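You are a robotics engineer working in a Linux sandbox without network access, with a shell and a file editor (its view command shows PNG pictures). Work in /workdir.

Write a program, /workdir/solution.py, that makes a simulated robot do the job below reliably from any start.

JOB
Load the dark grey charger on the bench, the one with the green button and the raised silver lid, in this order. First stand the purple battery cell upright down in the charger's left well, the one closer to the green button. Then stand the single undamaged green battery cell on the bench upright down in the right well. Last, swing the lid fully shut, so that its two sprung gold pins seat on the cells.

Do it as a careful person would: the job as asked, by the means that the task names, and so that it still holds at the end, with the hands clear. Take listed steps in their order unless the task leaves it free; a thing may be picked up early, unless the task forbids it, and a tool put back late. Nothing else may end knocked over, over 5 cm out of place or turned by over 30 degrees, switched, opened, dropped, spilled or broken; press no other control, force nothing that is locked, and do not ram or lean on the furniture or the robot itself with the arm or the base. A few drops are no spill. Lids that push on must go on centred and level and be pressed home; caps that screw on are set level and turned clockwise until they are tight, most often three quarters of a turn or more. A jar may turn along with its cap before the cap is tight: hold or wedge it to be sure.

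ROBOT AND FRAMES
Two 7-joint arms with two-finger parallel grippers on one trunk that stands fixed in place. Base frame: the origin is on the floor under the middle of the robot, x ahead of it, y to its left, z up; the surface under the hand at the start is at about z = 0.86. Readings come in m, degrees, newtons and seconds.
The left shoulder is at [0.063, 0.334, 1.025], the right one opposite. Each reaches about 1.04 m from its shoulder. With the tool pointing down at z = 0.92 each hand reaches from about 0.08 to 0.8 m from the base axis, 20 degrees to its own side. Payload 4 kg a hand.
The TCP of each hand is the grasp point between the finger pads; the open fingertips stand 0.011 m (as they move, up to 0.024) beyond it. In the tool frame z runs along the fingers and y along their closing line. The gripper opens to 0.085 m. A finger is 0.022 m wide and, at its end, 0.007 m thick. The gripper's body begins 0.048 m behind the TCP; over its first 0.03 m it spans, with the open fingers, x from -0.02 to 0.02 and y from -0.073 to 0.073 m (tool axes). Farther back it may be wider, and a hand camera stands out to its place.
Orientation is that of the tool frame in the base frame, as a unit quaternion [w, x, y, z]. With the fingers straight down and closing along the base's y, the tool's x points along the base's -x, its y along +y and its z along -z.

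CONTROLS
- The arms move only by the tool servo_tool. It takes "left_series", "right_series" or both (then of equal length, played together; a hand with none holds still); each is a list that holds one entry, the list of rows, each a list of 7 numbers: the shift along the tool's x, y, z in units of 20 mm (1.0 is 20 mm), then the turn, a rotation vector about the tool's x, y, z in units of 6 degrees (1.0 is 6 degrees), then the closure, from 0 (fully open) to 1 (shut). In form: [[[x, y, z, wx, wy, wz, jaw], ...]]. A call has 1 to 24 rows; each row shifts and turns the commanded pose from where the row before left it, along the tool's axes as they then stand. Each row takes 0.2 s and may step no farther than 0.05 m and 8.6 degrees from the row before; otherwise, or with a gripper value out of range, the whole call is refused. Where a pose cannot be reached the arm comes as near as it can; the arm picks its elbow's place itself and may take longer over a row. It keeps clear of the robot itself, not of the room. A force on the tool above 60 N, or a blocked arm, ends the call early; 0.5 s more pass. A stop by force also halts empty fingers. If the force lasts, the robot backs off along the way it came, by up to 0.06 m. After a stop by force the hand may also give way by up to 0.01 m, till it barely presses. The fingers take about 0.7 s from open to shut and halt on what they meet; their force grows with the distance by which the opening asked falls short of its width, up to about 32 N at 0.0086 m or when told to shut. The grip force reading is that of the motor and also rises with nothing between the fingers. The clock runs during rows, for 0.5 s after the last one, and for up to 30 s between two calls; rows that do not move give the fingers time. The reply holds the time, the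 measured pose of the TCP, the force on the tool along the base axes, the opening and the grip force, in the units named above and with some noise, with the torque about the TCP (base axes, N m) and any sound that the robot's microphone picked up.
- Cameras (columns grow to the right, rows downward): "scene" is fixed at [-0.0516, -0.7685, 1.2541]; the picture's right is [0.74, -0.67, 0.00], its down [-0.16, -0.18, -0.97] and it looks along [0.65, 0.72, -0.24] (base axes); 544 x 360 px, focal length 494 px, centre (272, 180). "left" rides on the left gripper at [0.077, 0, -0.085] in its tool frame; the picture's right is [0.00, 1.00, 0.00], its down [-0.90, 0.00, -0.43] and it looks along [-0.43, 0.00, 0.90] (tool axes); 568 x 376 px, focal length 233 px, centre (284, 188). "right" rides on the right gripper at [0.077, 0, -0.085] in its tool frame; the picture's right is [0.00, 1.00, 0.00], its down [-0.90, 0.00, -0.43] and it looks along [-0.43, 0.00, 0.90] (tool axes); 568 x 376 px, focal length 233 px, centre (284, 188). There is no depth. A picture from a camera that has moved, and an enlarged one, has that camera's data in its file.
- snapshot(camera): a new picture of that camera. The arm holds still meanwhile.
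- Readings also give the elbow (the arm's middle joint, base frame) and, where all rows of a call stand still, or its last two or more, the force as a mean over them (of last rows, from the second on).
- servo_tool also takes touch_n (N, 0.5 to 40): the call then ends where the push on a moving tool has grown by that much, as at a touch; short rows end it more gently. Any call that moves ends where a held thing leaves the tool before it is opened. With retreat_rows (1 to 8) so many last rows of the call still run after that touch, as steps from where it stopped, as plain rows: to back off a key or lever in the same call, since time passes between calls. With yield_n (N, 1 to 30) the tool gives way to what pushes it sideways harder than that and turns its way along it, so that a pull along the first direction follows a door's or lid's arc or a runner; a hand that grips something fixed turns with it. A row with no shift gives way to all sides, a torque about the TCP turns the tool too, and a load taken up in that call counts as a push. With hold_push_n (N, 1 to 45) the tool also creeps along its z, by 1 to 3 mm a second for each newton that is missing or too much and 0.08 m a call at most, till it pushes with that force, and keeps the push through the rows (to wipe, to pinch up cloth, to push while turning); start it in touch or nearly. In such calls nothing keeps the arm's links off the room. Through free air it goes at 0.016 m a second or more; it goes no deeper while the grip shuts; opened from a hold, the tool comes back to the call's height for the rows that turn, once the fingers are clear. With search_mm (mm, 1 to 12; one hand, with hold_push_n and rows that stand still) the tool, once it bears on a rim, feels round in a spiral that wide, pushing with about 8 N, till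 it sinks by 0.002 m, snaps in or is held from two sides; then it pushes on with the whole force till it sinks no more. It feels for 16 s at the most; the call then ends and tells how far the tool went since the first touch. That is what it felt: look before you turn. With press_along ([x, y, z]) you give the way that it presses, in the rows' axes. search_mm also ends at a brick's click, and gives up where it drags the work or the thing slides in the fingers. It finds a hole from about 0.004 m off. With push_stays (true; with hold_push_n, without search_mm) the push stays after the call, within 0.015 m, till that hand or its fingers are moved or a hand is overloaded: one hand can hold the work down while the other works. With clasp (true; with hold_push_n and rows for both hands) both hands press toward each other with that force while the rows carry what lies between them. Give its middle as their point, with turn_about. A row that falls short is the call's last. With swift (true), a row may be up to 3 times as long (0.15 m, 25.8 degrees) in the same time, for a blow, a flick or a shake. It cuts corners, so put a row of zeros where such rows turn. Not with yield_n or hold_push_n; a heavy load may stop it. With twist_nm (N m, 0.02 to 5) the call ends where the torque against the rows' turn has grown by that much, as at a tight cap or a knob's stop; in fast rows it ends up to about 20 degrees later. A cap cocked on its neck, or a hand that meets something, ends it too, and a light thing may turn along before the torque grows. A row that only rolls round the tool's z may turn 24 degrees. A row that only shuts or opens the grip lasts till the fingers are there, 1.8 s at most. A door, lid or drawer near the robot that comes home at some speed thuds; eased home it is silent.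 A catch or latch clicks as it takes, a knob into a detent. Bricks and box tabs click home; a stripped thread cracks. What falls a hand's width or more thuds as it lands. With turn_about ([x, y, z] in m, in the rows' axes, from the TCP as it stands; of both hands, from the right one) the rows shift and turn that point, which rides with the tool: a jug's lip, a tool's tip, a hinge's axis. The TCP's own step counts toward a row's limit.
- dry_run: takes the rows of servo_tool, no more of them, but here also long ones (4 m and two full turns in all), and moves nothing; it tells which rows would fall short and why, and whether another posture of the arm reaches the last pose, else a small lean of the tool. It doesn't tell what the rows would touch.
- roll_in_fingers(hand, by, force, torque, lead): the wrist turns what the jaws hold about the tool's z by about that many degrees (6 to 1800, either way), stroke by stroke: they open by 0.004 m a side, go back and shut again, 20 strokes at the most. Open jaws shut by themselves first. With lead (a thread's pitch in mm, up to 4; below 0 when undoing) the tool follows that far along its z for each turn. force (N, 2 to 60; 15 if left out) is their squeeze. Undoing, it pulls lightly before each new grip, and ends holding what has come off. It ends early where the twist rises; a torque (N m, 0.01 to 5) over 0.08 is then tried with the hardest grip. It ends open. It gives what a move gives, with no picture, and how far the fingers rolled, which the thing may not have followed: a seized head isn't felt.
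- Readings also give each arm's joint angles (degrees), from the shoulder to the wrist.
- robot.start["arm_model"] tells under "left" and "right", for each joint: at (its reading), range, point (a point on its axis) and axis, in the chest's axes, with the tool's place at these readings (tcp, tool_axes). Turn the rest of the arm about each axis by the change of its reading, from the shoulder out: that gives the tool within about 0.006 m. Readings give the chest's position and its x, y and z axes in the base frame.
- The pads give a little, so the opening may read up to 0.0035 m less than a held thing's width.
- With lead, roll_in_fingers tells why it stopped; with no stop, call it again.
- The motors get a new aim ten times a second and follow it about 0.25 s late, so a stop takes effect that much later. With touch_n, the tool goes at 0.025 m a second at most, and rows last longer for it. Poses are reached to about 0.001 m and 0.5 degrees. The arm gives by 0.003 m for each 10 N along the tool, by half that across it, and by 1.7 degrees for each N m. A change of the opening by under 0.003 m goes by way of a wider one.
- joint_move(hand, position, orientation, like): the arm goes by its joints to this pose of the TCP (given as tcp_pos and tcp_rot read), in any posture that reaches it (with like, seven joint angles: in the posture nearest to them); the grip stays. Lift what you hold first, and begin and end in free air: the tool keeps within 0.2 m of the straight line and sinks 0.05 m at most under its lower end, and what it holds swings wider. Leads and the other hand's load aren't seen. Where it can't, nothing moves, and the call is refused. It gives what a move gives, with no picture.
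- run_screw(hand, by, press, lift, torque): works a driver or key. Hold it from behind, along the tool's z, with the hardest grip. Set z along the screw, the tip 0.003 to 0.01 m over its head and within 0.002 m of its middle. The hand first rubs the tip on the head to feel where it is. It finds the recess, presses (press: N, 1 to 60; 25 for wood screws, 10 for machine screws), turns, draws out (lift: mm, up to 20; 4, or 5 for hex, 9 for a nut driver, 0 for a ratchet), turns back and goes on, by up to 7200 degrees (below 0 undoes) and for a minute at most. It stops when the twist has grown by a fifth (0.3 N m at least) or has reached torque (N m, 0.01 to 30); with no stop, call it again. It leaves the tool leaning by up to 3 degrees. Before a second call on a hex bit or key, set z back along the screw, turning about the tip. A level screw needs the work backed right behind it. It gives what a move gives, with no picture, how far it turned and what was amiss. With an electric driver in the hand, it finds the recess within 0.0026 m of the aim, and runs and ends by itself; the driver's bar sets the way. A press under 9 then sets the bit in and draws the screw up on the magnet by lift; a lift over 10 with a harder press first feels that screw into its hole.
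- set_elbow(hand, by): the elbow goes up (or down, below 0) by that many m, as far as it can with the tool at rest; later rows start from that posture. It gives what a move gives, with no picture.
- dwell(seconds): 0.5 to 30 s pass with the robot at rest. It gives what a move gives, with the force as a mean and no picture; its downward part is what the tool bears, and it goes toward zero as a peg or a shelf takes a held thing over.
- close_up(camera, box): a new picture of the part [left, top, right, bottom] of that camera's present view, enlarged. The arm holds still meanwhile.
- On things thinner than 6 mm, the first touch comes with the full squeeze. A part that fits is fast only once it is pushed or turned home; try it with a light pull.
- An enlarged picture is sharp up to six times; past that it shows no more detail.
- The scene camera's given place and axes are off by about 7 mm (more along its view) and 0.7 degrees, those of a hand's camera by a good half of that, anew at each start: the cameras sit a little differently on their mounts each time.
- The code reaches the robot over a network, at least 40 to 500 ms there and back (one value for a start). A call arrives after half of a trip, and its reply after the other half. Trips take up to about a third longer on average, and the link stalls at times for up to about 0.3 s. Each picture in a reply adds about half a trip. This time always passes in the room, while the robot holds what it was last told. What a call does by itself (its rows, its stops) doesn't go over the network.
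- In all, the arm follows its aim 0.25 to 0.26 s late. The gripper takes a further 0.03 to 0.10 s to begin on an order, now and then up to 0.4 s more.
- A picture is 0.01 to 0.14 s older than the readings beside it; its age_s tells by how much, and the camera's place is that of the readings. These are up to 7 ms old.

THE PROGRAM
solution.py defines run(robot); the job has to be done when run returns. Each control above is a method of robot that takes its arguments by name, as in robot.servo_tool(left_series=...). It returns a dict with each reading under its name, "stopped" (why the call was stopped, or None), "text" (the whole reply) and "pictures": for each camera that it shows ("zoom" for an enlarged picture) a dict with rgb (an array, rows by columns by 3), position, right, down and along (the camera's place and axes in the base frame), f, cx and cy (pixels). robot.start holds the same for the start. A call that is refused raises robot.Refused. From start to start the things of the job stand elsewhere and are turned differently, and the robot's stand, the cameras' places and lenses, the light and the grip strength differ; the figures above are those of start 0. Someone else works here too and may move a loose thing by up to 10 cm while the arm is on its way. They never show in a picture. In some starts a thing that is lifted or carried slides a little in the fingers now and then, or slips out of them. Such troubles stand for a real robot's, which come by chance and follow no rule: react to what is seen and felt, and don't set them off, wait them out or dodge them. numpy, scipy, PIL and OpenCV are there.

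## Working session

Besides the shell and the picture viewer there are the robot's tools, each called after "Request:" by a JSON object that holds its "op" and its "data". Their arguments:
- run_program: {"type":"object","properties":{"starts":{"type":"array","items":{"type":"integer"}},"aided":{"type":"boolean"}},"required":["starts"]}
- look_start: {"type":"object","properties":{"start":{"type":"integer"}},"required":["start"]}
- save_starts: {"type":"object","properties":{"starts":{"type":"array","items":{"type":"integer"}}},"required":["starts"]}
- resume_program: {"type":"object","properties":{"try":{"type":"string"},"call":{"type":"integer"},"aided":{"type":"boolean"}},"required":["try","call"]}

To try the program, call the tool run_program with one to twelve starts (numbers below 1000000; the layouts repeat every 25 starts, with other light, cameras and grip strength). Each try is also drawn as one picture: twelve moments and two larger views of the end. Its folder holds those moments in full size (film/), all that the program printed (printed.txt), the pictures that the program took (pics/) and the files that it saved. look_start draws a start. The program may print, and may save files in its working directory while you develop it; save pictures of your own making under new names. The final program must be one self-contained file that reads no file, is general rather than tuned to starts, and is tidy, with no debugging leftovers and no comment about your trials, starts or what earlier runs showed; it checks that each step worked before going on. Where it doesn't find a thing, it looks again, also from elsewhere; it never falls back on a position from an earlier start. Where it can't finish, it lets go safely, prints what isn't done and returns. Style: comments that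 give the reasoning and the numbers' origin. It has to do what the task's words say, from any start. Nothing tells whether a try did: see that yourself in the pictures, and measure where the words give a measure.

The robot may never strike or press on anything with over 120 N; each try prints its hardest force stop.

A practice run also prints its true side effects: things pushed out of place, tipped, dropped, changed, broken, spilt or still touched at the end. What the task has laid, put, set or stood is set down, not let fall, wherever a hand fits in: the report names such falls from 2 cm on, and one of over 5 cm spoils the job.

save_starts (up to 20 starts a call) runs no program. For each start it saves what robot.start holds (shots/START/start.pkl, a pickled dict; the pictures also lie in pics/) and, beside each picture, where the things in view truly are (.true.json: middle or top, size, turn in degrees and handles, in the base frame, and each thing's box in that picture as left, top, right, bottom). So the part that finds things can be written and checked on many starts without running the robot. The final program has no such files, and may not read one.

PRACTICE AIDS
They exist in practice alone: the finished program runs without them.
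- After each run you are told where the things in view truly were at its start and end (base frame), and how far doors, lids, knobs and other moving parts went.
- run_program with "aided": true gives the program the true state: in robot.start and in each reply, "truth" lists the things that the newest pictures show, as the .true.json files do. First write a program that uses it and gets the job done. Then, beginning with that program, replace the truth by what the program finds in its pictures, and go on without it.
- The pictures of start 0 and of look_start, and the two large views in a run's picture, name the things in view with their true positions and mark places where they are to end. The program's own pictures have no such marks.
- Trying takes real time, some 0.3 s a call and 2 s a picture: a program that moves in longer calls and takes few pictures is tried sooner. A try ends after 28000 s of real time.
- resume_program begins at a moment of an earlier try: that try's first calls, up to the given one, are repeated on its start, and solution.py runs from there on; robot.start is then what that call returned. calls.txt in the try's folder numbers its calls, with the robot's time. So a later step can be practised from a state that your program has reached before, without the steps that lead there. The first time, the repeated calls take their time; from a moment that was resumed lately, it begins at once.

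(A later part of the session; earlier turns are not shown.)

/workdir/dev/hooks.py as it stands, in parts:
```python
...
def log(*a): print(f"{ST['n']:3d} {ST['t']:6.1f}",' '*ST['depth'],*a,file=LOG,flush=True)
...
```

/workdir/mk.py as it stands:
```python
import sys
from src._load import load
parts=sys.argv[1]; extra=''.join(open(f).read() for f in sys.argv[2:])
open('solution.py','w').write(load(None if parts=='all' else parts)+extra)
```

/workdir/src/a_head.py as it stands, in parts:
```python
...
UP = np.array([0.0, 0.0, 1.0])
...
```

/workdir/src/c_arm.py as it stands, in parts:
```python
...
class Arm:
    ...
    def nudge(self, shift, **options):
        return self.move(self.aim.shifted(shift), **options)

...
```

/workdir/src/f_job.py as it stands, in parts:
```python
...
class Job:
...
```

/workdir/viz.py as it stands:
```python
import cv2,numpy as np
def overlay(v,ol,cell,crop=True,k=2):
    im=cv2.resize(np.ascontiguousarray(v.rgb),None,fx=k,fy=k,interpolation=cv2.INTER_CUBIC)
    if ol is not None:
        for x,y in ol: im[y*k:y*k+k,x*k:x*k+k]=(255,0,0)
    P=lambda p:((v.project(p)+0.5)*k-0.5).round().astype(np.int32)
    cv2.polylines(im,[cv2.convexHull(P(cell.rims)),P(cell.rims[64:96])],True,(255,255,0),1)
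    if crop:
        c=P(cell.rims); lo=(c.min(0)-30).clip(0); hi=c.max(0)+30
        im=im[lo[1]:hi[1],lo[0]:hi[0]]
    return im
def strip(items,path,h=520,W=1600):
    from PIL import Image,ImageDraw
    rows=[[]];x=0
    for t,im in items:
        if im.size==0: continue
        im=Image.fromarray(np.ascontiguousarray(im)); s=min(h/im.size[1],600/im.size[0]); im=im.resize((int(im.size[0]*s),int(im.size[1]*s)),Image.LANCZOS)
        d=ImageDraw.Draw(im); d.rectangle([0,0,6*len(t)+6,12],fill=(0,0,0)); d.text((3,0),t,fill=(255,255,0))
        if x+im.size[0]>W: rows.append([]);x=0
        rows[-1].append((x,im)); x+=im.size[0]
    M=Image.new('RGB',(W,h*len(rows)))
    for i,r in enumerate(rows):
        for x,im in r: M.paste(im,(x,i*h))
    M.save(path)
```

```bash
cd /workdir && cat src/d_charger.py src/e_cell.py; cat dev/hooks.py dev/drop.py dev/resume.py lg.sh sm.sh; ls runs | tail -12
```

```text
# -------------------------------------------------------------------- the charger

class Charger:
    """Where the charger stands, and its shape as measured on the device.

    Its frame has the origin midway between the mouths of the two wells, x
    toward the lid's hinge, y toward the button and z up.
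    """

    WELLS = {"purple": vec(0, 0.020, 0), "green": vec(0, -0.020, 0)}
    MOUTH_RADIUS, WELL_DEPTH, ABOVE_BENCH = 0.011, 0.028, 0.040
    BUTTON = vec(-0.025, 0.109, 0.008)
    HINGE = vec(0.074, 0, 0.051)
    # Points of the lid: from the hinge along the plate, sideways, out of its upper face.
    PINS = np.array([(0.074, side, -0.011) for side in (-0.020, 0.020)])
    LID_GRIP, LID_HANDLE, LID_WIDTH = vec(0.094, 0, 0.015), vec(0.094, 0, 0.037), 0.070
    # Boxes that the hand stays out of, as their lowest and highest corners.
    SOLIDS = [((-0.024, -0.043, -0.04), (0.024, 0.043, 0.000)),     # block with the wells
              ((-0.044, -0.008, -0.04), (-0.029, 0.008, 0.060)),    # post of the lid's catch
              ((-0.040, 0.051, -0.04), (0.068, 0.133, 0.000)),      # control box
              ((-0.040, 0.094, 0.00), (-0.010, 0.124, 0.012)),      # button
              ((0.012, 0.082, 0.00), (0.052, 0.110, 0.028)),        # mode switch
              ((0.066, -0.045, -0.04), (0.150, 0.133, 0.045)),      # housing
              ((0.065, -0.037, 0.04), (0.135, 0.037, 0.160)),       # raised lid
              ((0.220, -1.000, -0.04), (1.000, 1.000, 1.000)),      # behind the bench
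              ((-1.000, -1.000, -0.04), (1.000, -0.330, 0.200))]    # beside the bench

    def __init__(self, origin, heading):
        self.origin, self.heading, self.axes = origin, heading, turn(heading * UP)
        self.bench = origin[2] - self.ABOVE_BENCH

    def place(self, points):
        return self.origin + points @ self.axes.T

    def local(self, points):
        return (points - self.origin) @ self.axes

    def pose(self, point, heading, lean):
        return Pose(self.place(np.array(point)), self.heading + heading, lean)

    def mouth(self, colour):
        return self.place(self.WELLS[colour])

    def mouths(self):
        return np.array([self.mouth(colour) for colour in self.WELLS])

    def on_lid(self, points, angle):
        """Where points of the lid are when it stands open by this angle."""
        return self.place(self.HINGE + (points * [-1, 1, 1]) @ turn([0, angle, 0]).T)


def find_buttons(view):
    """The places of the green patches that have the size of the 21 mm button."""
    height = BENCH_GUESS + Charger.ABOVE_BENCH + Charger.BUTTON[2]
    for outline in view.outlines("button"):
        point = view.on_level(outline.mean(axis=0), height)
        width = 2 * np.sqrt(cv2.contourArea(outline) / np.pi) / view.scale(point)
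        if 0.011 < width < 0.03:
            yield point


def charger_with(button, heading):
    return Charger(button - turn(heading * UP) @ Charger.BUTTON, heading)


def match_wells(view, guess):
    """Slide the pair of mouths up to 12 mm: the best contrast (0 to 1) and its charger."""
    steps = np.arange(-0.012, 0.0121, 0.001)
    shifts = np.array(list(product(steps, steps, [0])))

    def brightness(radius):
        points = (guess.mouths()[:, None] + radius * ring(16)).reshape(-1, 3)
        return view.sample(view.grey, shifts[:, None] + points)

    inside, outside = (brightness(guess.MOUTH_RADIUS + side) for side in (-0.0025, 0.0025))
    # A round hole is darker inside nearly all the way round, a straight edge
    # only on one side; so the weaker spokes count, but for those the post hides.
    contrast = np.sort((outside - inside) / (outside + inside + 0.03))[:, 4:20].mean(axis=1)
    return contrast.max(), Charger(guess.origin + shifts[contrast.argmax()], guess.heading)


def mouth_edges(view, charger):
    """For each well, the pixels where its black mouth meets the grey block."""
    radii = charger.MOUTH_RADIUS + np.linspace(-0.003, 0.003, 61)
    edges = []
    for mouth in charger.mouths():
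        points = mouth + ring(60)[:, None] * radii[:, None]
        profiles = view.sample(view.grey, points)
        inner, outer = profiles[:, :8].mean(axis=1), profiles[:, -8:].mean(axis=1)
        # Spokes that run into the silver post are far brighter than the block.
        block = np.percentile(outer, 30)
        clean = (inner < 0.4 * block) & (outer > 0.6 * block) & (profiles.max(axis=1) < 1.4 * block)
        dark = (profiles < (inner + outer)[:, None] / 2).sum(axis=1).clip(0, len(radii) - 1)
        pixels = view.project(points[np.arange(len(points)), dark])
        edges.append(pixels[clean & view.shows(points[:, -1])])
    return edges


def fit_charger(sightings, guess):
    """The charger and the camera's mount that best explain the edges in all pictures.

    `sightings` pairs each picture with its mouth_edges. Returns the charger,
    the mount and the median misfit.
    """
    def unpack(values):
        return Charger(guess.origin + values[:3] / 1000, guess.heading + values[3]), mount_of(values)

    def mount_of(values):
        # Values of 1 stand for the mount's usual errors, 4 mm and 0.4 degrees.
        return values[4:10] * np.repeat([0.004, 0.4], 3)

    def misfits(values):
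        charger, mount = unpack(values)
        radius = charger.MOUTH_RADIUS + values[10] / 1000
        return np.concatenate([distance(View(picture, mount).on_level(pixels, mouth[2]), mouth) - radius
                               for picture, edges in sightings
                               for mouth, pixels in zip(charger.mouths(), edges)])

    # An edge is good to about 0.3 mm.
    values = least_squares(lambda values: np.r_[misfits(values) / 0.0003, values[4:10]],
                           np.zeros(11), loss="soft_l1").x
    return *unpack(values), np.median(np.abs(misfits(values)))


def lid_angle(view, charger):
    """How far the lid is open, by its two gold pins; None if they do not show."""
    spots = np.array([outline.mean(axis=0) for outline in view.outlines("gold")])
    if len(spots) < 2:
        return None

    def misfit(angle):
        pins = view.project(charger.on_lid(charger.PINS, angle))
        return distance(pins[:, None], spots).min(axis=1).max()

    angle = min(range(45, 126), key=misfit)
    return angle if misfit(angle) < 0.004 * view.scale(charger.on_lid(charger.PINS[0], angle)) else None


# ---------------------------------------------------------------------- the cells

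class Cell:
    """An 18650 cell: its middle, and its axis from the foot to the top."""

    RADIUS, LENGTH = 0.0091, 0.065
    BEVEL = 0.0007      # rounding of the sleeve at the ends
    DISC = 0.0066       # radius of the bare metal on the ends
    GONE = 0.014        # on a cell the fingers read 18 mm; under this they are empty
    RING = ring(32)

    def __init__(self, centre, axis=UP):
        self.centre, self.axis = centre, axis
        self.foot, self.top = (centre + end * self.LENGTH * axis for end in (-0.5, 0.5))
        self.tilt = angle_of(np.hypot(*axis[:2]), axis[2])
        self.stands = self.tilt < 10
        self.to_foot = angle_of(-axis[1], -axis[0])
        across = unit(np.cross(axis, np.eye(3)[np.abs(axis).argmin()]))
        self.spokes = self.RING @ np.array([across, np.cross(axis, across), axis])
        self.rims = np.concatenate([
            centre + end * (self.LENGTH / 2 - back) * axis + (self.RADIUS - self.BEVEL + back) * self.spokes
            for end in (-1, 1) for back in (0, self.BEVEL)])

    def reversed(self):
        return Cell(self.centre, -self.axis)

    def seen_from(self, tool):
        """This cell in the axes of a tool (an arm or a pose)."""
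        return Cell((self.centre - tool.pos) @ tool.rot, self.axis @ tool.rot)

    def carried_by(self, tool):
        """This cell, given in the tool's axes, in the base frame."""
        return Cell(tool.pos + tool.rot @ self.centre, tool.rot @ self.axis)


def outline_misfit(view, outline, cell):
    """Distance in m from each point of a patch's outline to the nearest edge of the cell.

    On an end that faces the camera, the colour stops at the metal disc or,
    where the sleeve shines, already at the rim.
    """
    distances = [hull_distance(view.project(cell.rims), outline)]
    for end, outward in ((cell.top, cell.axis), (cell.foot, -cell.axis)):
        if (view.origin - end) @ outward > 0.001:
            distances += [-hull_distance(view.project(end + radius * cell.spokes), outline)
                          for radius in (cell.RADIUS, cell.DISC)]
    nearest = np.choose(np.abs(distances).argmin(axis=0), distances)
    # The outline runs through the middles of the patch's last pixels.
    return (nearest + 0.5) / view.scale(cell.centre)


def fit_cell(view, outline, guesses, spread, axes=np.eye(3)):
    """The cell that best explains an outline, and the share of the outline that fits it.

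    `spread` tells how far the cell may differ from a guess: three shifts and
    three turns along and about `axes`.
    """
    if len(outline) < 15:
        return guesses[0], 0.0
    sample = outline[::len(outline) // 150 + 1]
    # An edge is good to about a pixel, and to 0.5 mm at best.
    grain = max(0.0005, 0.9 / view.scale(guesses[0].centre))

    def moved(guess, values):
        change = values * spread
        return Cell(guess.centre + axes @ change[:3], turn(axes @ change[3:]) @ guess.axis)

    def residuals(values, guess, tolerance):
        # Errors far beyond the tolerance, at glints and hidden parts, count less and less.
        errors = outline_misfit(view, sample, moved(guess, values)) / tolerance
        return np.r_[np.sign(errors) * np.sqrt(np.log1p(errors ** 2)), values]

    def refine(guess):
        values = np.zeros(6)
        for tolerance in (0.005, 0.0015 + grain / 2, grain):
            result = least_squares(residuals, values, args=(guess, tolerance), method="lm",
                                   ftol=1e-4, max_nfev=150)
            values = result.x
        return result.cost, moved(guess, values)

    _, cell = min(map(refine, guesses), key=lambda fit: fit[0])
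    fitting = np.sum(np.abs(outline_misfit(view, outline, cell)) < 1.4 * grain)
    # Glints make the outline longer than the way round the cell; that is no misfit.
    way_round = cv2.arcLength(cv2.convexHull(view.project(cell.rims).astype(np.float32)), True)
    return cell, min(1.0, fitting / min(len(outline), way_round))


def outline_at(view, colour, cell):
    """The outlines of all patches of this colour on the cell's place; a glint may part them."""
    corners = view.project(cell.rims)
    return np.concatenate([np.zeros((0, 2), int), *(outline for outline in view.outlines(colour)
                                                    if hull_distance(corners, outline).min() < 0)])


def recognise(view, outline, bench):
    """The cell behind an outline, and how well it fits (0 to 1).

    One picture tells the distance only to some 4 mm, so the cell is taken to
    stand or lie on the bench unless another pose fits clearly better.
    """
    upright = view.on_level(outline.mean(axis=0), bench + Cell.LENGTH / 2)
    flat = view.on_level(outline, bench + Cell.RADIUS)
    along = np.linalg.svd(flat - flat.mean(axis=0), full_matrices=False)[2][0]
    fits = [fit_cell(view, outline, [Cell(upright)], vec(0.05, 0.05, 0, 0, 0, 0)),
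            fit_cell(view, outline, [Cell(flat.mean(axis=0), along)], vec(0.05, 0.05, 0, 0, 0, 60))]
    resting = max(fits, key=lambda fit: fit[1])
    if resting[1] > 0.75:
        return resting
    cell, share = fit_cell(view, outline, [cell for cell, _ in fits], np.repeat([0.03, 40], 3))
    return (cell if cell.tilt < 90 else cell.reversed(), share) if share > resting[1] + 0.15 else resting


def relief(view, cell):
    """How uneven the cell's top looks: under 0.05 if flat, about 0.2 with the + button.

    The button's edge is a ring of 3.3 mm radius, which each spoke crosses.
    """
    grey = view.sample(view.grey, cell.top + cell.spokes[:, None] * np.linspace(0.001, 0.0047, 20)[:, None])
    slope = np.linspace(grey[:, 0], grey[:, -1], 20, axis=1)
    return np.median(np.ptp(grey - slope, axis=1)) / (grey.mean() + 0.01)


def bare_spots(view, charger):
    """Places on the bench in front of the charger, the one with most room first."""
    step = 0.005
    grid = np.meshgrid(np.arange(-0.38, -0.02, step), np.arange(-0.2, 0.22, step), [-charger.ABOVE_BENCH])
    points = charger.place(np.concatenate(grid, axis=2))
    colours = view.sample(view.balanced, points)
    grey = colours.mean(axis=2)
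    # Bare bench is colourless and evenly bright, but for soft shadows.
    bare = (np.ptp(colours, axis=2) < 0.2 * grey) & (np.abs(grey / np.median(grey) - 1) < 0.3)
    bare = np.pad(bare & view.shows(points), 1).astype(np.uint8)
    room = step * cv2.distanceTransform(bare, cv2.DIST_L2, 5)[1:-1, 1:-1]
    points, room = points[::8, ::8].reshape(-1, 3), room[::8, ::8].ravel()
    # Beyond 0.12 m more room is of no use; then the arm's easy middle reach decides.
    score = np.minimum(room, 0.12) - 0.1 * distance(points[:, :2], vec(0.5, -0.15))
    return [points[index] for index in np.argsort(-score)[:5] if room[index] > 0.03]


# ---- dev hooks
import pickle,time,traceback,functools
np.set_printoptions(precision=1,suppress=True,linewidth=200)
LOG=open('log.txt','w'); FITS=[]; ST={'t':0,'truth':{}, 'n':0,'depth':0}
def log(*a): print(f"{ST['n']:3d} {ST['t']:6.1f}",' '*ST['depth'],*a,file=LOG,flush=True)
def fmt(x):
    if isinstance(x,Cell): return f"Cell({x.centre*1000} ax {np.round(x.axis*100)} tilt {x.tilt:.1f})"
    if isinstance(x,Pose): return f"Pose({x.pos*1000},{x.heading:.0f},{x.lean:.0f})"
    if isinstance(x,(View,Job)): return ''
    if isinstance(x,(list,tuple)): return '['+','.join(fmt(y) for y in x[:3])+']'
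    if isinstance(x,np.ndarray): return str(x.shape) if x.size>6 else str(x*1000)
    if isinstance(x,float): return f'{x:.4g}'
    return str(x)[:40]
def trace(owner,name):
    f=getattr(owner,name)
    def g(*a,**k):
        log('>',name,*[fmt(x) for x in a]); ST['depth']+=1
        try: r=f(*a,**k)
        except Exception as e: ST['depth']-=1; log('!',name,repr(e)); raise
        ST['depth']-=1
        if r is not None: log('<',name,fmt(r))
        return r
    setattr(owner,name,g)
for n in 'travel find_charger find_cell inspect right_way_up look_again go_above pick grip_has_changed insert put_down free_hand is_seated swing_lid press_lid let_go'.split(): trace(Job,n)
_fit=fit_cell
def fit_cell(view,outline,guesses,spread,axes=np.eye(3)):
    c,s=_fit(view,outline,guesses,spread,axes)
    if view.focal>260:
        FITS.append((ST['n'],view.picture,view.cast,MOUNT[0],outline,c.centre,c.axis,s,spread,dict(ST['truth'])))
        t=[v for k,v in ST['truth'].items() if 'battery' in k]
        t=min(t,key=lambda t:distance(c.centre,t['centre'])) if t else None
        log('fit',fmt(c),f'{s:.2f}',*(('err',(c.centre-t['centre'])*1000,'tilt',t['tilt']) if t else ()))
    return c,s
MOUNT=[np.zeros(6)]
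_fc=fit_charger
def fit_charger(*a):
    r=_fc(*a); MOUNT[0]=r[1]; log('charger',r[0].origin*1000,round(r[0].heading,2),r[1][:3]*1000,r[1][3:]*10,round(r[2]*1000,3)); return r
_la=lid_angle
def lid_angle(*a):
    r=_la(*a); log('lid angle',r); return r
_rel=relief
def relief(*a):
    r=_rel(*a); log('relief',round(float(r),3)); return r
class Spy:
    def __init__(s,robot): s.robot=robot; s.start=robot.start; s.Refused=robot.Refused
    def __getattr__(s,name):
        def call(**k):
            r=getattr(s.robot,name)(**k); ST['n']+=1; ST['t']=r.get('time',ST['t'])
            if name in('snapshot','close_up'): ST['truth']={t['name']:t for t in r.get('truth',[])}
            if name=='dry_run' and 'short' in r['text']: log('dry:',r['text'][29:130])
            if name=='servo_tool':
                o={a:b for a,b in k.items() if 'series' not in a and a!='press_along'}
                x=[l for l in r['text'].split('\n') if any(w in l for w in('heard','reach','stopped','search','left the'))]
                if o or x: log('servo',o,np.array(r['right_tcp_pos'])*1000,'F',np.array(r['right_contact_force']),r['right_finger_gap'],' | '.join(x)[:200])
            return r
        return call
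_run=run
def run(robot):
    t=time.process_time()
    try: globals().get('test',_run)(Spy(robot))
    except Exception: log(traceback.format_exc()); print(traceback.format_exc()[-600:])
    finally: log('cpu',round(time.process_time()-t,1)); pickle.dump(FITS,open('fits.pkl','wb'))


# ---- dev: let the cell go at a random point of its first carry, fingers shut again afterwards
_ins=Job.insert; DROP={'left':{'purple':1,'green':1},'armed':False}
def _insert(self,colour):
    DROP['armed']=DROP['left'][colour]>0 and self.held.axis[2]<-0.8
    if DROP['armed']: DROP['left'][colour]-=1
    try: return _ins(self,colour)
    finally: DROP['armed']=False
Job.insert=_insert
_series=Arm.series; _follow=Arm.follow
def _f(self,poses,**o):
    if DROP['armed'] and len(poses)>=2 and distance(poses[-1].pos[:2],self.aim.pos[:2])>0.03:
        DROP['armed']=False
        rng=np.random.default_rng(int(abs(self.pos[0]*1e4+self.pos[1]*3e4)))
        k=int(rng.uniform(*DROP.get('range',(0,0.5)))*len(poses))
        def series(self,poses):
            s=_series(self,poses)
            for r in s['right_series'][0][k:k+2]: r[6]=0.68
            return s
        Arm.series=series; log('DROP at row',k,'of',len(poses),fmt(poses[k]))
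        try: r=_follow(self,poses,**o)
        finally: Arm.series=_series
        _follow(self,[self.aim]*4); return r
    return _follow(self,poses,**o)
Arm.follow=_f


def resumed(robot,origin,heading=0,mount=np.zeros(6)):
    r=robot.dwell(seconds=0.5); r=dict(r); r['pictures']=robot.snapshot(camera='right')['pictures']; robot.start=r
    job=Job(robot); job.charger=Charger(vec(*origin),heading); job.arm.mount=np.array(mount); MOUNT[0]=job.arm.mount
    job.arm.closure=1-job.arm.gap/0.085
    job.arm.move(job.arm.aim.not_below(1.05)); job.arm.swing(LOOKOUTS[0],[24,2,-28,84,15,83,128]); job.arm.cast=colour_cast(job.arm.look().rgb)
    return job
def truth(job,colour):
    job.robot.snapshot(camera='right'); t=ST['truth'].get(colour+' battery cell')
    return t and ((np.array(t['centre'])-job.arm.pos)@job.arm.rot*1000,t['tilt'])
#!/bin/bash
# compact log: lg.sh RUN from to
awk -v a=${2:-0} -v b=${3:-9999} '$1>=a && $1<=b' runs/$1/log.txt | grep -v "< travel True\|> look_again\|< look_again\|< inspect\|> find_cell\|> go_above\|> grip_has\|> pick" | sed 's/  */ /g; s/the commanded pose.*//; s/the force on the tool changed by as much as was asked/TOUCH/' | cut -c1-${4:-150}
#!/bin/bash
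for r in "$@"; do echo "== $r"; grep "Setback\|left the\|< go_above\|relief\|> let_go\|DROP\|< grip_has_changed True\|search\|Error\|cpu" runs/$r/log.txt | sed 's/  */ /g; s/the commanded pose.*//' | grep -v "! insert\|! pick" | cut -c1-110; done
016_start52
016_start53
017_start54
017_start56
017_start57
017_start60
018_start54
019_start57
020_start54
020_start56
020_start57
020_start58
```

```bash
cd /workdir && ./sm.sh 020_start54 | head -70; ./lg.sh 020_start54 135 175 170 | grep -v "dry:\|travel False"
```

```text
== 020_start54
 31 33.3 relief 0.004
 34 37.4 < go_above Pose([521.4 139.9 920.8],0,18)
 43 48.6 DROP at row 2 of 8 Pose([ 580.8 66.9 1024.9],0,18)
 45 52.6 ! grip_has_changed Setback('the purple cell slipped out')
 73 84.5 relief 0.302
 83 112.4 relief 0.014
102 127.8 < go_above Pose([529.6 156.2 886.8],-423,0)
117 153.7 > let_go purple 0.04
138 200.2 relief 0.014
145 227.6 relief 0.35
151 236.4 < go_above Pose([442.7 -16.5 889.2],-1125,-25)
162 250.6 servo {} [ 439.8 -16.8 1007. ] F [-0.7 -0.2 1. ] 0.0 stopped in row 1 (right hand): the held thing l
162 250.6 ! travel Setback('the cell slipped out')
182 277.5 relief 0.33
188 303.3 relief 0.02
197 319.9 < go_above Pose([503. -2. 888.8],-1678,-35)
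208 334.1 servo {} [ 500.9 -2.3 1017.9] F [ 0.2 0.5 -0.4] 0.0 stopped in row 4 (right hand): the held thing le
208 334.1 ! travel Setback('the cell slipped out')
226 374.7 relief 0.019
235 390.0 relief 0.325
244 424.7 < go_above Pose([487.5 46. 888.8],-2407,-35)
260 452.7 > let_go purple 0.04
274 468.6 relief 0.007
277 472.7 < go_above Pose([ 504.6 -198.2 920.8],-2160,18)
292 496.5 > let_go purple 0.026
308 513.4 relief 0.006
311 517.5 < go_above Pose([477. -99.2 920.8],-2159,18)
319 527.9 DROP at row 1 of 6 Pose([ 545. -98.4 1044.7],-2160,18)
322 532.5 ! grip_has_changed Setback('the green cell slipped out')
346 561.3 relief 0.011
352 571.3 relief 0.333
360 584.7 < go_above Pose([ 568.8 -108.7 886.8],-2348,0)
371 599.8 servo {} [ 421.3 -156.1 972. ] F [ 0.2 -0.3 -1. ] 0.0 stopped in row 1 (right hand): the held thing 
371 599.8 ! travel Setback('the cell slipped out')
391 645.2 relief 0.012
399 666.6 relief 0.379
407 677.1 < go_above Pose([ 449.1 -183.5 888.8],-2556,-35)
418 693.7 servo {} [ 487.2 -25.6 1023.7] F [-0.4 0.2 -0.2] 0.0 stopped in row 2 (right hand): the held thing l
418 693.7 ! travel Setback('the cell slipped out')
443 722.1 relief 0.011
450 733.9 relief 0.338
459 747.7 < go_above Pose([535.8 -26. 886.8],-2687,0)
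473 769.0 > let_go green 0.04
496 817.6 relief 0.015
503 844.2 relief 0.372
511 855.3 < go_above Pose([ 527.6 -179.9 888.8],-3286,-35)
521 869.1 servo {} [ 526.9 -178.1 1020.7] F [ 0.4 -1. -0.3] 0.0002 stopped in row 4 (right hand): the held thi
521 869.1 ! travel Setback('the cell slipped out')
541 895.8 relief 0.013
547 921.4 relief 0.373
554 931.4 < go_above Pose([ 522.3 -182.9 888.8],-3653,-35)
567 952.8 > let_go green 0.04
582 970.3 relief 0.006
585 975.1 < go_above Pose([501.4 4.4 920.8],-3600,18)
601 1001.2 servo {'hold_push_n': 5, 'search_mm': 5} [679.2 -95.9 932.7] F [ 0.3 -0.6 -0.2] 0.0181 stopped in r
601 1001.2 > let_go green 0.026
638 1058.6 cpu 22.2
138 200.2 fit Cell([420.8 3.4 868.9] ax [ 71. -70. 0.] tilt 90.0) 1.00 err [-0.2 -0.6 -0.1] tilt 90
138 200.2 relief 0.014
138 200.2 > travel Pose([ 360. -80. 1170.],0,18)
141 224.0 > travel Pose([384.4 41. 978.9],-45,20)
145 227.6 fit Cell([422.2 3.8 868.9] ax [-71. 70. -0.] tilt 90.0) 1.00 err [ 1.2 -0.2 -0.1] tilt 90
145 227.6 relief 0.35
145 227.6 > travel Pose([ 360. -80. 1170.],0,18)
148 232.0 < right_way_up Cell([421.8 4.2 868.9] ax [ 71. -70. 0.] tilt 90.0)
148 232.0 < find_cell Cell([421.8 4.2 868.9] ax [ 71. -70. 0.] tilt 90.0)
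149 233.4 > travel Pose([442.7 -16.5 969.2],315,-25)
151 236.4 < go_above Pose([442.7 -16.5 889.2],-1125,-25)
152 236.4 fit Cell([421.7 4.3 868.9] ax [ 71. -70. 0.] tilt 90.0) 1.00 err [ 0.7 0.3 -0.1] tilt 90
154 242.0 servo {'touch_n': 4} [440.3 -17.1 888.7] F [ 0. -0.1 -0.4] 0.0453 
156 243.0 fit Cell([421.6 4.1 868.9] ax [ 71. -70. 0.] tilt 90.0) 1.00 err [ 0.6 0.1 -0.1] tilt 90
158 246.2 servo {'touch_n': 2} [442.4 -17.3 886.1] F [-0.5 0. 0.4] 0.0285 stopped in row 4 (right hand): TOUCH; 
159 247.5 > insert purple
159 247.5 ! insert Setback('the purple cell needs another grip')
159 247.5 > free_hand purple
159 247.5 > put_down purple
159 247.5 > travel Pose([ 408.9 -184.6 977.2],-45,65)
162 250.6 servo {} [ 439.8 -16.8 1007. ] F [-0.7 -0.2 1. ] 0.0 stopped in row 1 (right hand): the held thing left the tool; 
162 250.6 ! travel Setback('the cell slipped out')
164 253.0 > travel Pose([ 360. -80. 1170.],0,18)
169 258.8 > inspect purple Cell([520.8 -30. 868.9] ax [ 51. -86. -0.] tilt 90.0)
169 258.8 > travel Pose([520.8 -30. 999.8],0,18)
173 262.1 fit Cell([503.8 -24.1 892.3] ax [ 0. 0. 100.] tilt 0.0) 0.12 err [-16.2 6.9 23.3] tilt 90
173 262.1 fit Cell([520.6 -31. 868.9] ax [ 52. -85. -0.] tilt 90.0) 1.00 err [ 0.6 0. -0.1] tilt 90
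173 262.1 > right_way_up purple Cell([520.6 -31. 868.9] ax [ 52. -85. -0.] tilt 90.0)
173 262.1 > travel Pose([ 360. -80. 1170.],0,18)
```

```bash
cd /workdir && cat dev/lying.py; sed -n 155,163p runs/020_start54/calls.txt | cut -c1-420; grep -n "" runs/020_start54/printed.txt | head -20
```

```text
def test(robot):
    job=resumed(robot,(0.68,-0.075,0.9)); arm=job.arm
    for lean,gap in ((0,0),(0,0.018),(0,0.028),(0,0.045),(-35,0.018),(-35,0.028)):
        arm.set_gap(gap); job.travel(Pose(vec(0.42,-0.2,0.90),-45,lean)); arm.nudge(-0.03*UP,step=0.002,touch_n=2); log('TOUCH',lean,gap,round(arm.pos[2]-0.86,4),arm.gap)
        arm.nudge(0.02*UP)
    for lean,along,above in ((-35,0.02,0.003),(-35,0.02,0.0005),(-35,0.005,0.0005),(0,0,0.0005),(-25,0.012,0.0005),(0,0.02,0.0005)):
        arm.set_gap(0.085); job.travel(Pose(vec(0.50,-0.12,1.02),0,18)); v=arm.look()
        cell=job.inspect('purple',recognise(v,v.outlines('purple')[0],0.86)[0])
        if cell.axis@vec(1,-1,0)<0: cell=cell.reversed()
        h=(cell.to_foot+360)%360-180
        p=Pose(cell.centre+along*cell.axis,h,lean); corner=p.pos[2]+0.024*p.rot[2,2]-0.011*abs(p.rot[2,0]); p=p.shifted(-(0.86+above-corner)/-p.rot[2,2]*p.rot[:,2])
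        arm.set_gap(0.03); job.cells={}; job.travel(p.shifted(0.05*UP)); arm.move(p,step=0.01,touch_n=4); arm.settle(p,0.0007); arm.set_gap(0)
        log('GRIP',lean,along,above,'dz',round((arm.pos-p.pos)[2]*1000,1),arm.gap,truth(job,'purple'))
        arm.nudge(0.08*UP); log('  lifted',arm.gap,truth(job,'purple'))
        up=arm.aim; arm.move(up._replace(lean=lean+(90 if lean else 30))); log('  turned',arm.gap,truth(job,'purple'))
        robot.dwell(seconds=5); log('  waited',arm.gap,truth(job,'purple'))
        arm.move(up); log('  back',arm.gap,truth(job,'purple'))
        arm.nudge(-0.09*UP,step=0.005,touch_n=3); arm.set_gap(0.04); arm.nudge(0.08*UP)
155 243.0 s servo_tool
156 243.3 s close_up
157 244.7 s servo_tool
158 246.2 s servo_tool
159 247.5 s servo_tool
160 247.8 s dry_run
161 249.6 s servo_tool
162 250.6 s servo_tool
163 252.0 s servo_tool
1:Trying again: the purple cell slipped out.
2:Trying again: the purple cell needs another grip.
3:Trying again: the purple cell needs another grip.
4:Trying again: the purple cell needs another grip.
5:Trying again: the purple cell needs another grip.
6:Trying again: the green cell slipped out.
7:Trying again: the green cell needs another grip.
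8:Trying again: the green cell needs another grip.
9:Trying again: the green cell needs another grip.
10:Trying again: the green cell needs another grip.
11:Trying again: the green cell needs another grip.
12:Done: both cells are in their wells and the lid is latched.
```

```bash
cd /workdir && cat > dev/slip.py <<'EOF'

def test(robot):
    r=dict(robot.dwell(seconds=0.5)); r['pictures']=robot.snapshot(camera='right')['pictures']; robot.start=r
    job=Job(robot); arm=job.arm; arm.closure=1.0
    def tr(s):
        rr=robot.snapshot(camera='right'); t=ST['truth'].get('purple battery cell')
        log(s,arm.gap,rr.get('right_grip_force'),arm.pos*1000,t and ((np.array(t['centre'])-arm.pos)@arm.rot*1000,t['tilt']))
    tr('gripped')
    for i in range(10):
        arm.nudge(0.012*UP); tr('lift')
    for i in range(4):
        robot.dwell(seconds=1); tr('wait')
EOF
python3 mk.py all dev/hooks.py dev/slip.py
```

```text
(no output)
```

Request:
{"op": "resume_program", "data": {"try": "020_start54", "call": 159, "aided": true}}

```text
start 54: the program ran to its end; ended at 273 s after 31 calls; force stops 0; side effects: purple cell tipped; purple cell was dropped, not set down; purple battery cell was let fall 8 cm into its place; picture: runs/021_start54/film.png
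truly, at the start (base frame, m): purple battery cell middle [0.521, 0.14, 0.892], turned -155.0 degrees; left charger well top [0.68, -0.055, 0.872], turned 180.0 degrees; green battery cell middle [0.476, -0.099, 0.892], turned 38.0 degrees; right charger well top [0.68, -0.095, 0.872], turned 180.0 degrees; charger lid middle [0.767, -0.075, 1.004], turned to 100.0 degrees (shut 0.0, open 100.0); charger start button middle [0.655, 0.034, 0.904], slid to -0.0 (shut 0.0, open 0.004); charger mode switch middle [0.712, 0.021, 0.912], turned to 0.0 degrees (shut -60.0, open 60.0); sponge middle [0.4, -0.57, 0.976]
truly, at the end (base frame, m): purple battery cell middle [0.471, -0.034, 0.869], turned -132.0 degrees; left charger well top [0.68, -0.055, 0.872], turned 180.0 degrees; green battery cell middle [0.476, -0.099, 0.892], turned 38.0 degrees; right charger well top [0.68, -0.095, 0.872], turned 180.0 degrees; charger lid middle [0.767, -0.075, 1.004], turned to 100.0 degrees (shut 0.0, open 100.0); charger start button middle [0.655, 0.034, 0.904], slid to -0.0 (shut 0.0, open 0.004); charger mode switch middle [0.712, 0.021, 0.912], turned to 0.0 degrees (shut -60.0, open 60.0); module tray middle [0.562, 0.558, 0.87], turned 180.0 degrees
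truly, parts that move: charger lid turns from 0 (shut) to 100 (open) degrees: 100 at the start, 100 to 100 on the way, 100 at the end; charger start button slides from 0 (shut) to 4 (open) mm: -0 at the start, -0 to -0 on the way, -0 at the end; charger mode switch turns from -60 (shut) to 60 (open) degrees: 0 at the start, 0 to 0 on the way, 0 at the end; scan button slides from 0 (shut) to 4 (open) mm: -0 at the start, -0 to -0 on the way, -0 at the end
```

```bash
cd /workdir && cut -c1-200 runs/021_start54/log.txt
```

```text
  3  248.8  gripped 0.0184 None [442.7 -17.  886.5] (array([19.9, -0.3, 28.7]), 90)
  5  250.7  lift 0.0184 None [442.1 -16.9 898.4] (array([19.5,  0.1, 28.3]), 90)
  7  252.2  lift 0.0184 None [442.2 -16.9 911.1] (array([19.7,  0. , 28.1]), 90)
  9  253.7  lift 0.0184 None [441.3 -15.9 922.8] (array([19.9, -0. , 27.9]), 90)
 11  255.2  lift 0.0184 None [441.1 -15.5 934.5] (array([19.9,  0.5, 28.6]), 90)
 13  256.7  lift 0.0184 None [440.9 -15.5 946.3] (array([20.5, -0.1, 28.7]), 90)
 15  258.1  lift 0.0184 None [440.6 -16.3 958.9] (array([20.3, -0. , 28.2]), 90)
 17  259.6  lift 0.0162 None [440.7 -17.  971.4] (array([-73.4,   6.7,  77.6]), 90)
 18  261.0  servo {} [440.2 -16.9 971.4] F [-0.4 -0.6  0. ] 0.0001 stopped in row 1 (right hand): the held thing left the tool; the commanded pose is now the measured one
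 19  261.0  lift 0.0001 None [440.2 -16.9 971.4] (array([-74.1,   9.6,  78.4]), 90)
 21  262.5  lift 0.0001 None [440.7 -16.9 983.7] (array([-79. ,   9.3,  89.7]), 90)
 23  263.9  lift 0.0001 None [441.1 -16.2 995.4] (array([-84.2,   8.5, 100.2]), 90)
 25  266.2  wait 0.0001 None [441.1 -16.2 995.4] (array([-84.2,   8.5, 100.2]), 90)
 27  268.4  wait 0.0001 None [441.1 -16.2 995.4] (array([-84.2,   8.5, 100.2]), 90)
 29  270.7  wait 0.0001 None [441.1 -16.2 995.4] (array([-84.2,   8.5, 100.2]), 90)
 31  272.9  wait 0.0001 None [441.1 -16.2 995.4] (array([-84.2,   8.5, 100.2]), 90)
 31  272.9  cpu 0.3
```

```bash
cd /workdir && ./sm.sh 020_start56 020_start57 020_start58 | grep -v relief | cut -c1-100; cat runs/020_start56/printed.txt | tail -3
```

```text
== 020_start56
 34 42.1 < go_above Pose([446.4 -5.7 920.9],-0,18)
 41 52.4 DROP at row 0 of 7 Pose([ 471.3 -20.6 1016.1],-0,18)
 43 56.3 ! grip_has_changed Setback('the purple cell slipped out')
 78 109.4 < go_above Pose([369.8 -21.8 888.9],-170,-35)
 88 123.3 servo {} [ 369.2 -22.3 1020.1] F [0.1 0.5 0.7] 0.0003 stopped in row 1 (right hand): the h
 88 123.3 ! travel Setback('the cell slipped out')
111 164.8 ! travel Setback('the hand was stopped on its way')
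111 164.8 ! right_way_up Setback('the hand was stopped on its way')
111 164.8 ! find_cell Setback('the hand was stopped on its way')
134 213.5 ! travel Setback('the hand was stopped on its way')
134 213.5 ! right_way_up Setback('the hand was stopped on its way')
134 213.5 ! find_cell Setback('the hand was stopped on its way')
166 289.0 < go_above Pose([ 324.1 -105.3 888.9],-728,-35)
177 307.3 servo {} [ 440.6 -112.3 1020.6] F [-0.3 0.6 0.2] 0.0 heard: thud | stopped in row 14 (righ
177 307.3 ! travel Setback('the cell slipped out')
210 376.8 < go_above Pose([329.6 -77.7 888.9],-1283,-35)
221 392.2 servo {} [ 331. -77.3 1021. ] F [ 0.3 -0.4 -1. ] 0.0 stopped in row 1 (right hand): the he
221 392.2 ! travel Setback('the cell slipped out')
253 479.6 < go_above Pose([399.4 -58.8 888.9],-1808,-35)
265 496.7 < grip_has_changed True
271 505.9 > let_go purple 0.04
287 526.4 < go_above Pose([ 408.8 -203.1 920.9],-1800,18)
301 550.1 > let_go purple 0.026
319 570.5 < go_above Pose([ 535.1 -226.9 920.9],-1800,18)
327 581.2 DROP at row 1 of 4 Pose([ 582.4 -186.2 1031. ],-1800,18)
329 584.5 ! grip_has_changed Setback('the green cell slipped out')
364 654.7 < go_above Pose([ 591.3 -263.8 889.3],-2237,-25)
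375 672.1 servo {} [ 446.4 -155.7 1006.5] F [0.3 0.6 0. ] 0.0 heard: thud | stopped in row 14 (right
375 672.1 ! travel Setback('the cell slipped out')
408 741.7 < go_above Pose([ 430.4 -122.8 888.9],-2748,-35)
420 759.9 servo {} [ 433.9 -78.4 1006.2] F [ 0.4 1. -1.2] 0.0 heard: thud | stopped in row 12 (right
420 759.9 ! travel Setback('the cell slipped out')
442 797.4 ! travel Setback('the hand was stopped on its way')
442 797.4 ! right_way_up Setback('the hand was stopped on its way')
442 797.4 ! find_cell Setback('the hand was stopped on its way')
473 871.0 < go_above Pose([349. -81.3 888.9],-3251,-35)
484 885.6 servo {} [ 348.3 -81.3 1006.4] F [-1.2 0.3 2.1] 0.0001 stopped in row 1 (right hand): the 
484 885.6 ! travel Setback('the cell slipped out')
506 920.0 ! travel Setback('the hand was stopped on its way')
506 920.0 ! right_way_up Setback('the hand was stopped on its way')
506 920.0 ! find_cell Setback('the hand was stopped on its way')
529 962.7 ! travel Setback('the hand was stopped on its way')
529 962.7 ! right_way_up Setback('the hand was stopped on its way')
529 962.7 ! find_cell Setback('the hand was stopped on its way')
560 1035.9 < go_above Pose([339.3 -80.7 888.9],-3971,-35)
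572 1053.6 < grip_has_changed True
577 1058.3 < grip_has_changed True
583 1066.9 servo {'touch_n': 3} [ 436.2 -150.8 941.4] F [ 0.3 0.9 -0.1] 0.0 stopped in row 13 (right
583 1066.9 > let_go green 0.04
617 1135.1 < go_above Pose([ 499.5 -238.6 888.9],-4376,-35)
627 1148.7 servo {} [ 500.2 -237.5 1021.7] F [-0.7 2.7 0.7] 0.0003 stopped in row 1 (right hand): th
627 1148.7 ! travel Setback('the cell slipped out')
658 1211.8 < go_above Pose([ 492.2 -223.6 888.9],-4738,-35)
671 1234.0 > let_go green 0.04
679 1246.1 cpu 27.8
== 020_start57
 33 27.4 < go_above Pose([497.6 25.5 922.4],-0,18)
 41 35.5 DROP at row 0 of 6 Pose([ 528.7 12.2 1019.8],-0,18)
 44 40.2 ! grip_has_changed Setback('the purple cell slipped out')
 83 104.6 < go_above Pose([417.5 84.9 890.3],-576,-35)
 97 128.4 > let_go purple 0.04
114 144.7 < go_above Pose([ 500.5 -156.5 922.4],-360,18)
124 154.8 < grip_has_changed True
134 181.4 servo {'hold_push_n': 5, 'search_mm': 5} [685.4 -56.1 980.2] F [0.3 1. 4.4] 0.0178 
140 189.9 > let_go purple 0.04
157 204.7 < go_above Pose([458.7 -38.7 922.4],-360,18)
174 230.3 servo {'hold_push_n': 5, 'search_mm': 5} [680.5 -54.6 935. ] F [0.2 0.4 0.2] 0.0185 stoppe
174 230.3 > let_go purple 0.026
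193 247.5 < go_above Pose([331.1 -68.5 922.4],-360,18)
200 256.6 DROP at row 1 of 10 Pose([ 400. -74.6 1032.1],-360,18)
202 260.5 ! grip_has_changed Setback('the green cell slipped out')
236 300.1 < go_above Pose([ 325.8 -157.1 890.8],-486,-25)
250 320.2 > let_go green 0.04
266 336.3 < go_above Pose([ 499.3 -156.8 922.4],-360,18)
281 363.1 servo {'hold_push_n': 5, 'search_mm': 5} [679. -96.2 933.9] F [0.2 0.9 1.3] 0.018 stopped 
281 363.1 > let_go green 0.026
317 409.6 cpu 12.3
== 020_start58
 34 42.8 < go_above Pose([610.3 -43.7 930.6],-20,18)
 42 54.2 DROP at row 0 of 3 Pose([ 634.2 -47.3 1054.4],-14,18)
 44 57.5 ! grip_has_changed Setback('the purple cell slipped out')
 75 102.2 ! travel Setback('the hand was stopped on its way')
 75 102.2 ! right_way_up Setback('the hand was stopped on its way')
 75 102.2 ! find_cell Setback('the hand was stopped on its way')
104 163.1 ! travel Setback('the hand was stopped on its way')
104 163.1 ! right_way_up Setback('the hand was stopped on its way')
104 163.1 ! find_cell Setback('the hand was stopped on its way')
132 220.6 ! travel Setback('the hand was stopped on its way')
132 220.6 ! right_way_up Setback('the hand was stopped on its way')
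132 220.6 ! find_cell Setback('the hand was stopped on its way')
160 278.0 ! travel Setback('the hand was stopped on its way')
160 278.0 ! right_way_up Setback('the hand was stopped on its way')
160 278.0 ! find_cell Setback('the hand was stopped on its way')
188 336.6 ! travel Setback('the hand was stopped on its way')
188 336.6 ! right_way_up Setback('the hand was stopped on its way')
188 336.6 ! find_cell Setback('the hand was stopped on its way')
228 433.9 < go_above Pose([557. -40.4 887.6],-2345,-35)
242 460.0 > let_go purple 0.04
258 481.1 < go_above Pose([ 419.1 -152.3 919.6],-2160,18)
274 511.6 servo {'hold_push_n': 5, 'search_mm': 5} [679.9 -54.6 931. ] F [ 1.3 -0.5 -0.5] 0.0185 sto
274 511.6 > let_go purple 0.026
291 532.1 < go_above Pose([ 553. -164.7 919.6],-2160,18)
300 544.4 DROP at row 0 of 5 Pose([ 578.2 -149.8 1018. ],-2160,18)
302 547.9 ! grip_has_changed Setback('the green cell slipped out')
328 587.2 ! travel Setback('the hand was stopped on its way')
328 587.2 ! right_way_up Setback('the hand was stopped on its way')
328 587.2 ! find_cell Setback('the hand was stopped on its way')
350 634.1 ! travel Setback('the hand was stopped on its way')
350 634.1 ! right_way_up Setback('the hand was stopped on its way')
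350 634.1 ! find_cell Setback('the hand was stopped on its way')
372 681.1 ! travel Setback('the hand was stopped on its way')
372 681.1 ! right_way_up Setback('the hand was stopped on its way')
372 681.1 ! find_cell Setback('the hand was stopped on its way')
393 727.5 ! travel Setback('the hand was stopped on its way')
393 727.5 ! right_way_up Setback('the hand was stopped on its way')
393 727.5 ! find_cell Setback('the hand was stopped on its way')
415 775.8 ! travel Setback('the hand was stopped on its way')
415 775.8 ! right_way_up Setback('the hand was stopped on its way')
415 775.8 ! find_cell Setback('the hand was stopped on its way')
451 860.5 < go_above Pose([ 461.3 -146.1 887.6],-4506,-35)
465 886.8 > let_go green 0.04
481 908.0 < go_above Pose([496.7 7.7 919.6],-4320,18)
496 939.6 servo {'hold_push_n': 5, 'search_mm': 5} [679.5 -95.7 931.1] F [-0.1 -0.3 -0.5] 0.0184 sto
496 939.6 > let_go green 0.026
532 999.9 cpu 23.8
Trying again: the green cell needs another grip.
Trying again: the green cell needs another grip.
Giving up, as the green cell could not be loaded. Not done: the green cell is not in its well; the lid is not shut.
```

```bash
cd /workdir && awk '$1>=56 && $1<=80' runs/020_start58/log.txt | grep -v "fit Cell" | sed 's/  */ /g' | cut -c1-330; sed -n 70,80p runs/020_start58/calls.txt; cat dev/reach.py
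```

```text
 57 74.0 < travel True
 59 74.0 < inspect Cell([590.8 -43.5 867.7] ax [100. -9. 0.] tilt 90.0)
 59 74.0 > right_way_up purple Cell([590.8 -43.5 867.7] ax [100. -9. 0.] tilt 90.0)
 59 74.0 > travel Pose([ 360. -80. 1170.],0,18)
 62 80.0 < travel True
 63 81.1 > travel Pose([643.1 -48.1 977.7],175,20)
 63 81.1 < travel False
 63 81.1 > travel Pose([643.1 -48.1 977.7],140,20)
 63 81.1 < travel False
 63 81.1 > travel Pose([643.1 -48.1 977.7],210,20)
 64 81.1 dry: row 5, 6, 7 (row 5: joint 6 at its end (1 is at the shoulder); short by 0.024 m and 10.0 degrees; no 
 65 81.1 dry: row 5, 6, 7, 8, 9, 10 (row 5: joint 6, 7 at its end (1 is at the shoulder); short by 0.035 m and 23.0
 65 81.1 < travel False
 65 81.1 > travel Pose([643.1 -48.1 977.7],175,0)
 66 81.1 dry: row 4, 5, 6, 7, 8 (row 4: joint 6, 7 at its end (1 is at the shoulder); short by 0.02 m and 10.0 degr
 70 91.6 < travel True
 70 91.6 > look_again purple Cell([590.8 -43.5 867.7] ax [100. -9. 0.] tilt 90.0) 0.02
 71 91.6 < look_again [,Cell([591.1 -43.9 867.7] ax [100. -9. 0.] tilt 90.0)]
 71 91.6 relief 0.196
 71 91.6 > travel Pose([ 360. -80. 1170.],0,18)
 75 102.2 servo {} [ 367.8 -75.8 1165.5] F [-0.8 0.3 0.5] 0.0852 right hand out of reach, approached as far as the arm can: row 2 (row 2: the arm would meet the robot's body; short by 0.011 m and 6.0 degrees)
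 75 102.2 ! travel Setback('the hand was stopped on its way')
 75 102.2 ! right_way_up Setback('the hand was stopped on its way')
 75 102.2 ! find_cell Setback('the hand was stopped on its way')
 75 102.2 > free_hand purple
 76 103.4 > is_seated purple
 76 103.4 > travel Pose([ 679.4 -54.6 1021.6],-0,18)
 78 106.9 < travel True
 79 106.9 < is_seated False
 79 106.9 > find_cell purple
 79 106.9 > travel Pose([ 360. -80. 1170.],0,18)
70 91.6 s servo_tool
71 92.1 s close_up
72 92.8 s dry_run
73 93.8 s servo_tool
74 101.0 s servo_tool
75 102.2 s servo_tool
76 103.4 s servo_tool
77 103.8 s dry_run
78 106.9 s servo_tool
79 107.3 s close_up
80 108.0 s dry_run


def test(robot):
    job=Job(robot); job.get_ready(); arm=job.arm; home=arm.aim
    r=robot.dwell(seconds=0.5); log(r['right_joint angles'])
    def ok(p):
        above=p.shifted(0.08*UP)
        t=robot.robot.dry_run(**arm.series([*home.steps_to(above,0.1,30),p]))['text']
        if 'fall short' not in t: return '.'
        for j in '4675123':
            if f'joint {j}' in t or f', {j} at' in t: return j
        return 'b' if 'body' in t else '?'
    H=list(range(90,-301,-30)); log(H)
    for lean,z in((-35,0.885),(55,0.925),(0,0.89)):
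        for x,y in ((0.35,-0.2),(0.35,-0.05),(0.45,-0.2),(0.45,-0.05),(0.45,0.1),(0.55,-0.2),(0.55,-0.05),(0.55,0.1)):
            log(lean,x,f'{y:5.2f}',' '.join(ok(Pose(vec(x,y,z),h,lean)) for h in H))
```

```bash
cd /workdir && ./lg.sh 020_start57 114 142 190 | grep -v "dry:\|travel False"; cat showfits.py | head -30
```

```text
114 144.7 < go_above Pose([ 500.5 -156.5 922.4],-360,18)
115 144.7 fit Cell([ 500.5 -156.5 893.9] ax [ 0. 0. 100.] tilt 0.0) 0.89 err [-0.5 -0.5 1.9] tilt 0
117 149.4 servo {'touch_n': 4} [ 501.5 -157.9 921.2] F [-0.1 0.6 -0.2] 0.0453 
119 150.2 fit Cell([ 500.9 -156.5 893.9] ax [ 0. 0. 100.] tilt 0.0) 0.97 err [-0.1 -0.5 1.9] tilt 0
120 151.5 > insert purple
120 151.5 > travel Pose([ 678.6 -55.5 1052.3],-0,18)
124 154.8 fit Cell([ 674.2 -56. 1007.6] ax [ 1. 1. 100.] tilt 1.1) 0.99 err [-1.8 -1. 1.6] tilt 1
124 154.8 < grip_has_changed True
124 154.8 > travel Pose([ 680.5 -54.2 1070.2],-0,19)
128 156.8 fit Cell([ 679. -55.9 1025.6] ax [ 1. 1. 100.] tilt 0.8) 0.98 err [-1. -0.9 1.6] tilt 1
128 156.8 < grip_has_changed False
129 161.0 servo {'touch_n': 3} [684.1 -53.8 986.2] F [ 0. 0.4 -0.8] 0.0178 
132 162.6 fit Cell([678.4 -54.2 941. ] ax [ -3. -1. 100.] tilt 1.6) 1.00 err [-2.6 -1.2 3. ] tilt 0
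132 162.6 < grip_has_changed False
133 164.2 servo {'touch_n': 3} [681. -54.6 982.8] F [0.2 0.5 0.8] 0.0178 stopped in row 4 (right hand): TOUCH; 
134 181.4 servo {'hold_push_n': 5, 'search_mm': 5} [685.4 -56.1 980.2] F [0.3 1. 4.4] 0.0178 
134 181.4 ! insert Setback('the purple cell did not go into its well')
134 181.4 > free_hand purple
134 181.4 > put_down purple
134 181.4 > travel Pose([461.1 -34.8 995.2],-45,19)
139 186.0 fit Cell([462.6 -38.2 946.8] ax [ 1. 1. 100.] tilt 0.6) 0.96 err [-0.4 -1.2 -0.2] tilt 1
139 186.0 < grip_has_changed False
140 189.9 servo {'touch_n': 3} [459.8 -37. 940.6] F [-0.4 0.6 -0.1] 0.0178 stopped in row 15 (right hand): TOUCH; 
140 189.9 > let_go purple 0.04
import sys,pickle
from viz import *
from src._load import load as L
exec(L('abcde'))
def show(run,calls=None,path='pics/m.png',h=420,best=True):
    F=pickle.load(open(f'runs/{run}/fits.pkl','rb')); by={}
    for f in F:
        if calls and not calls[0]<=f[0]<=calls[1]: continue
        if f[0] not in by or f[7]>by[f[0]][7]: by[f[0]]=f
    return [(f'{n} {s:.2f}',overlay(View(p,m,cast),ol,Cell(c,a))) for n,p,cast,m,ol,c,a,s,sp,tr in by.values()]
if __name__=='__main__':
    strip(show(sys.argv[1],(int(sys.argv[2]),int(sys.argv[3])) if len(sys.argv)>2 else None),'pics/m.png',420)
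```

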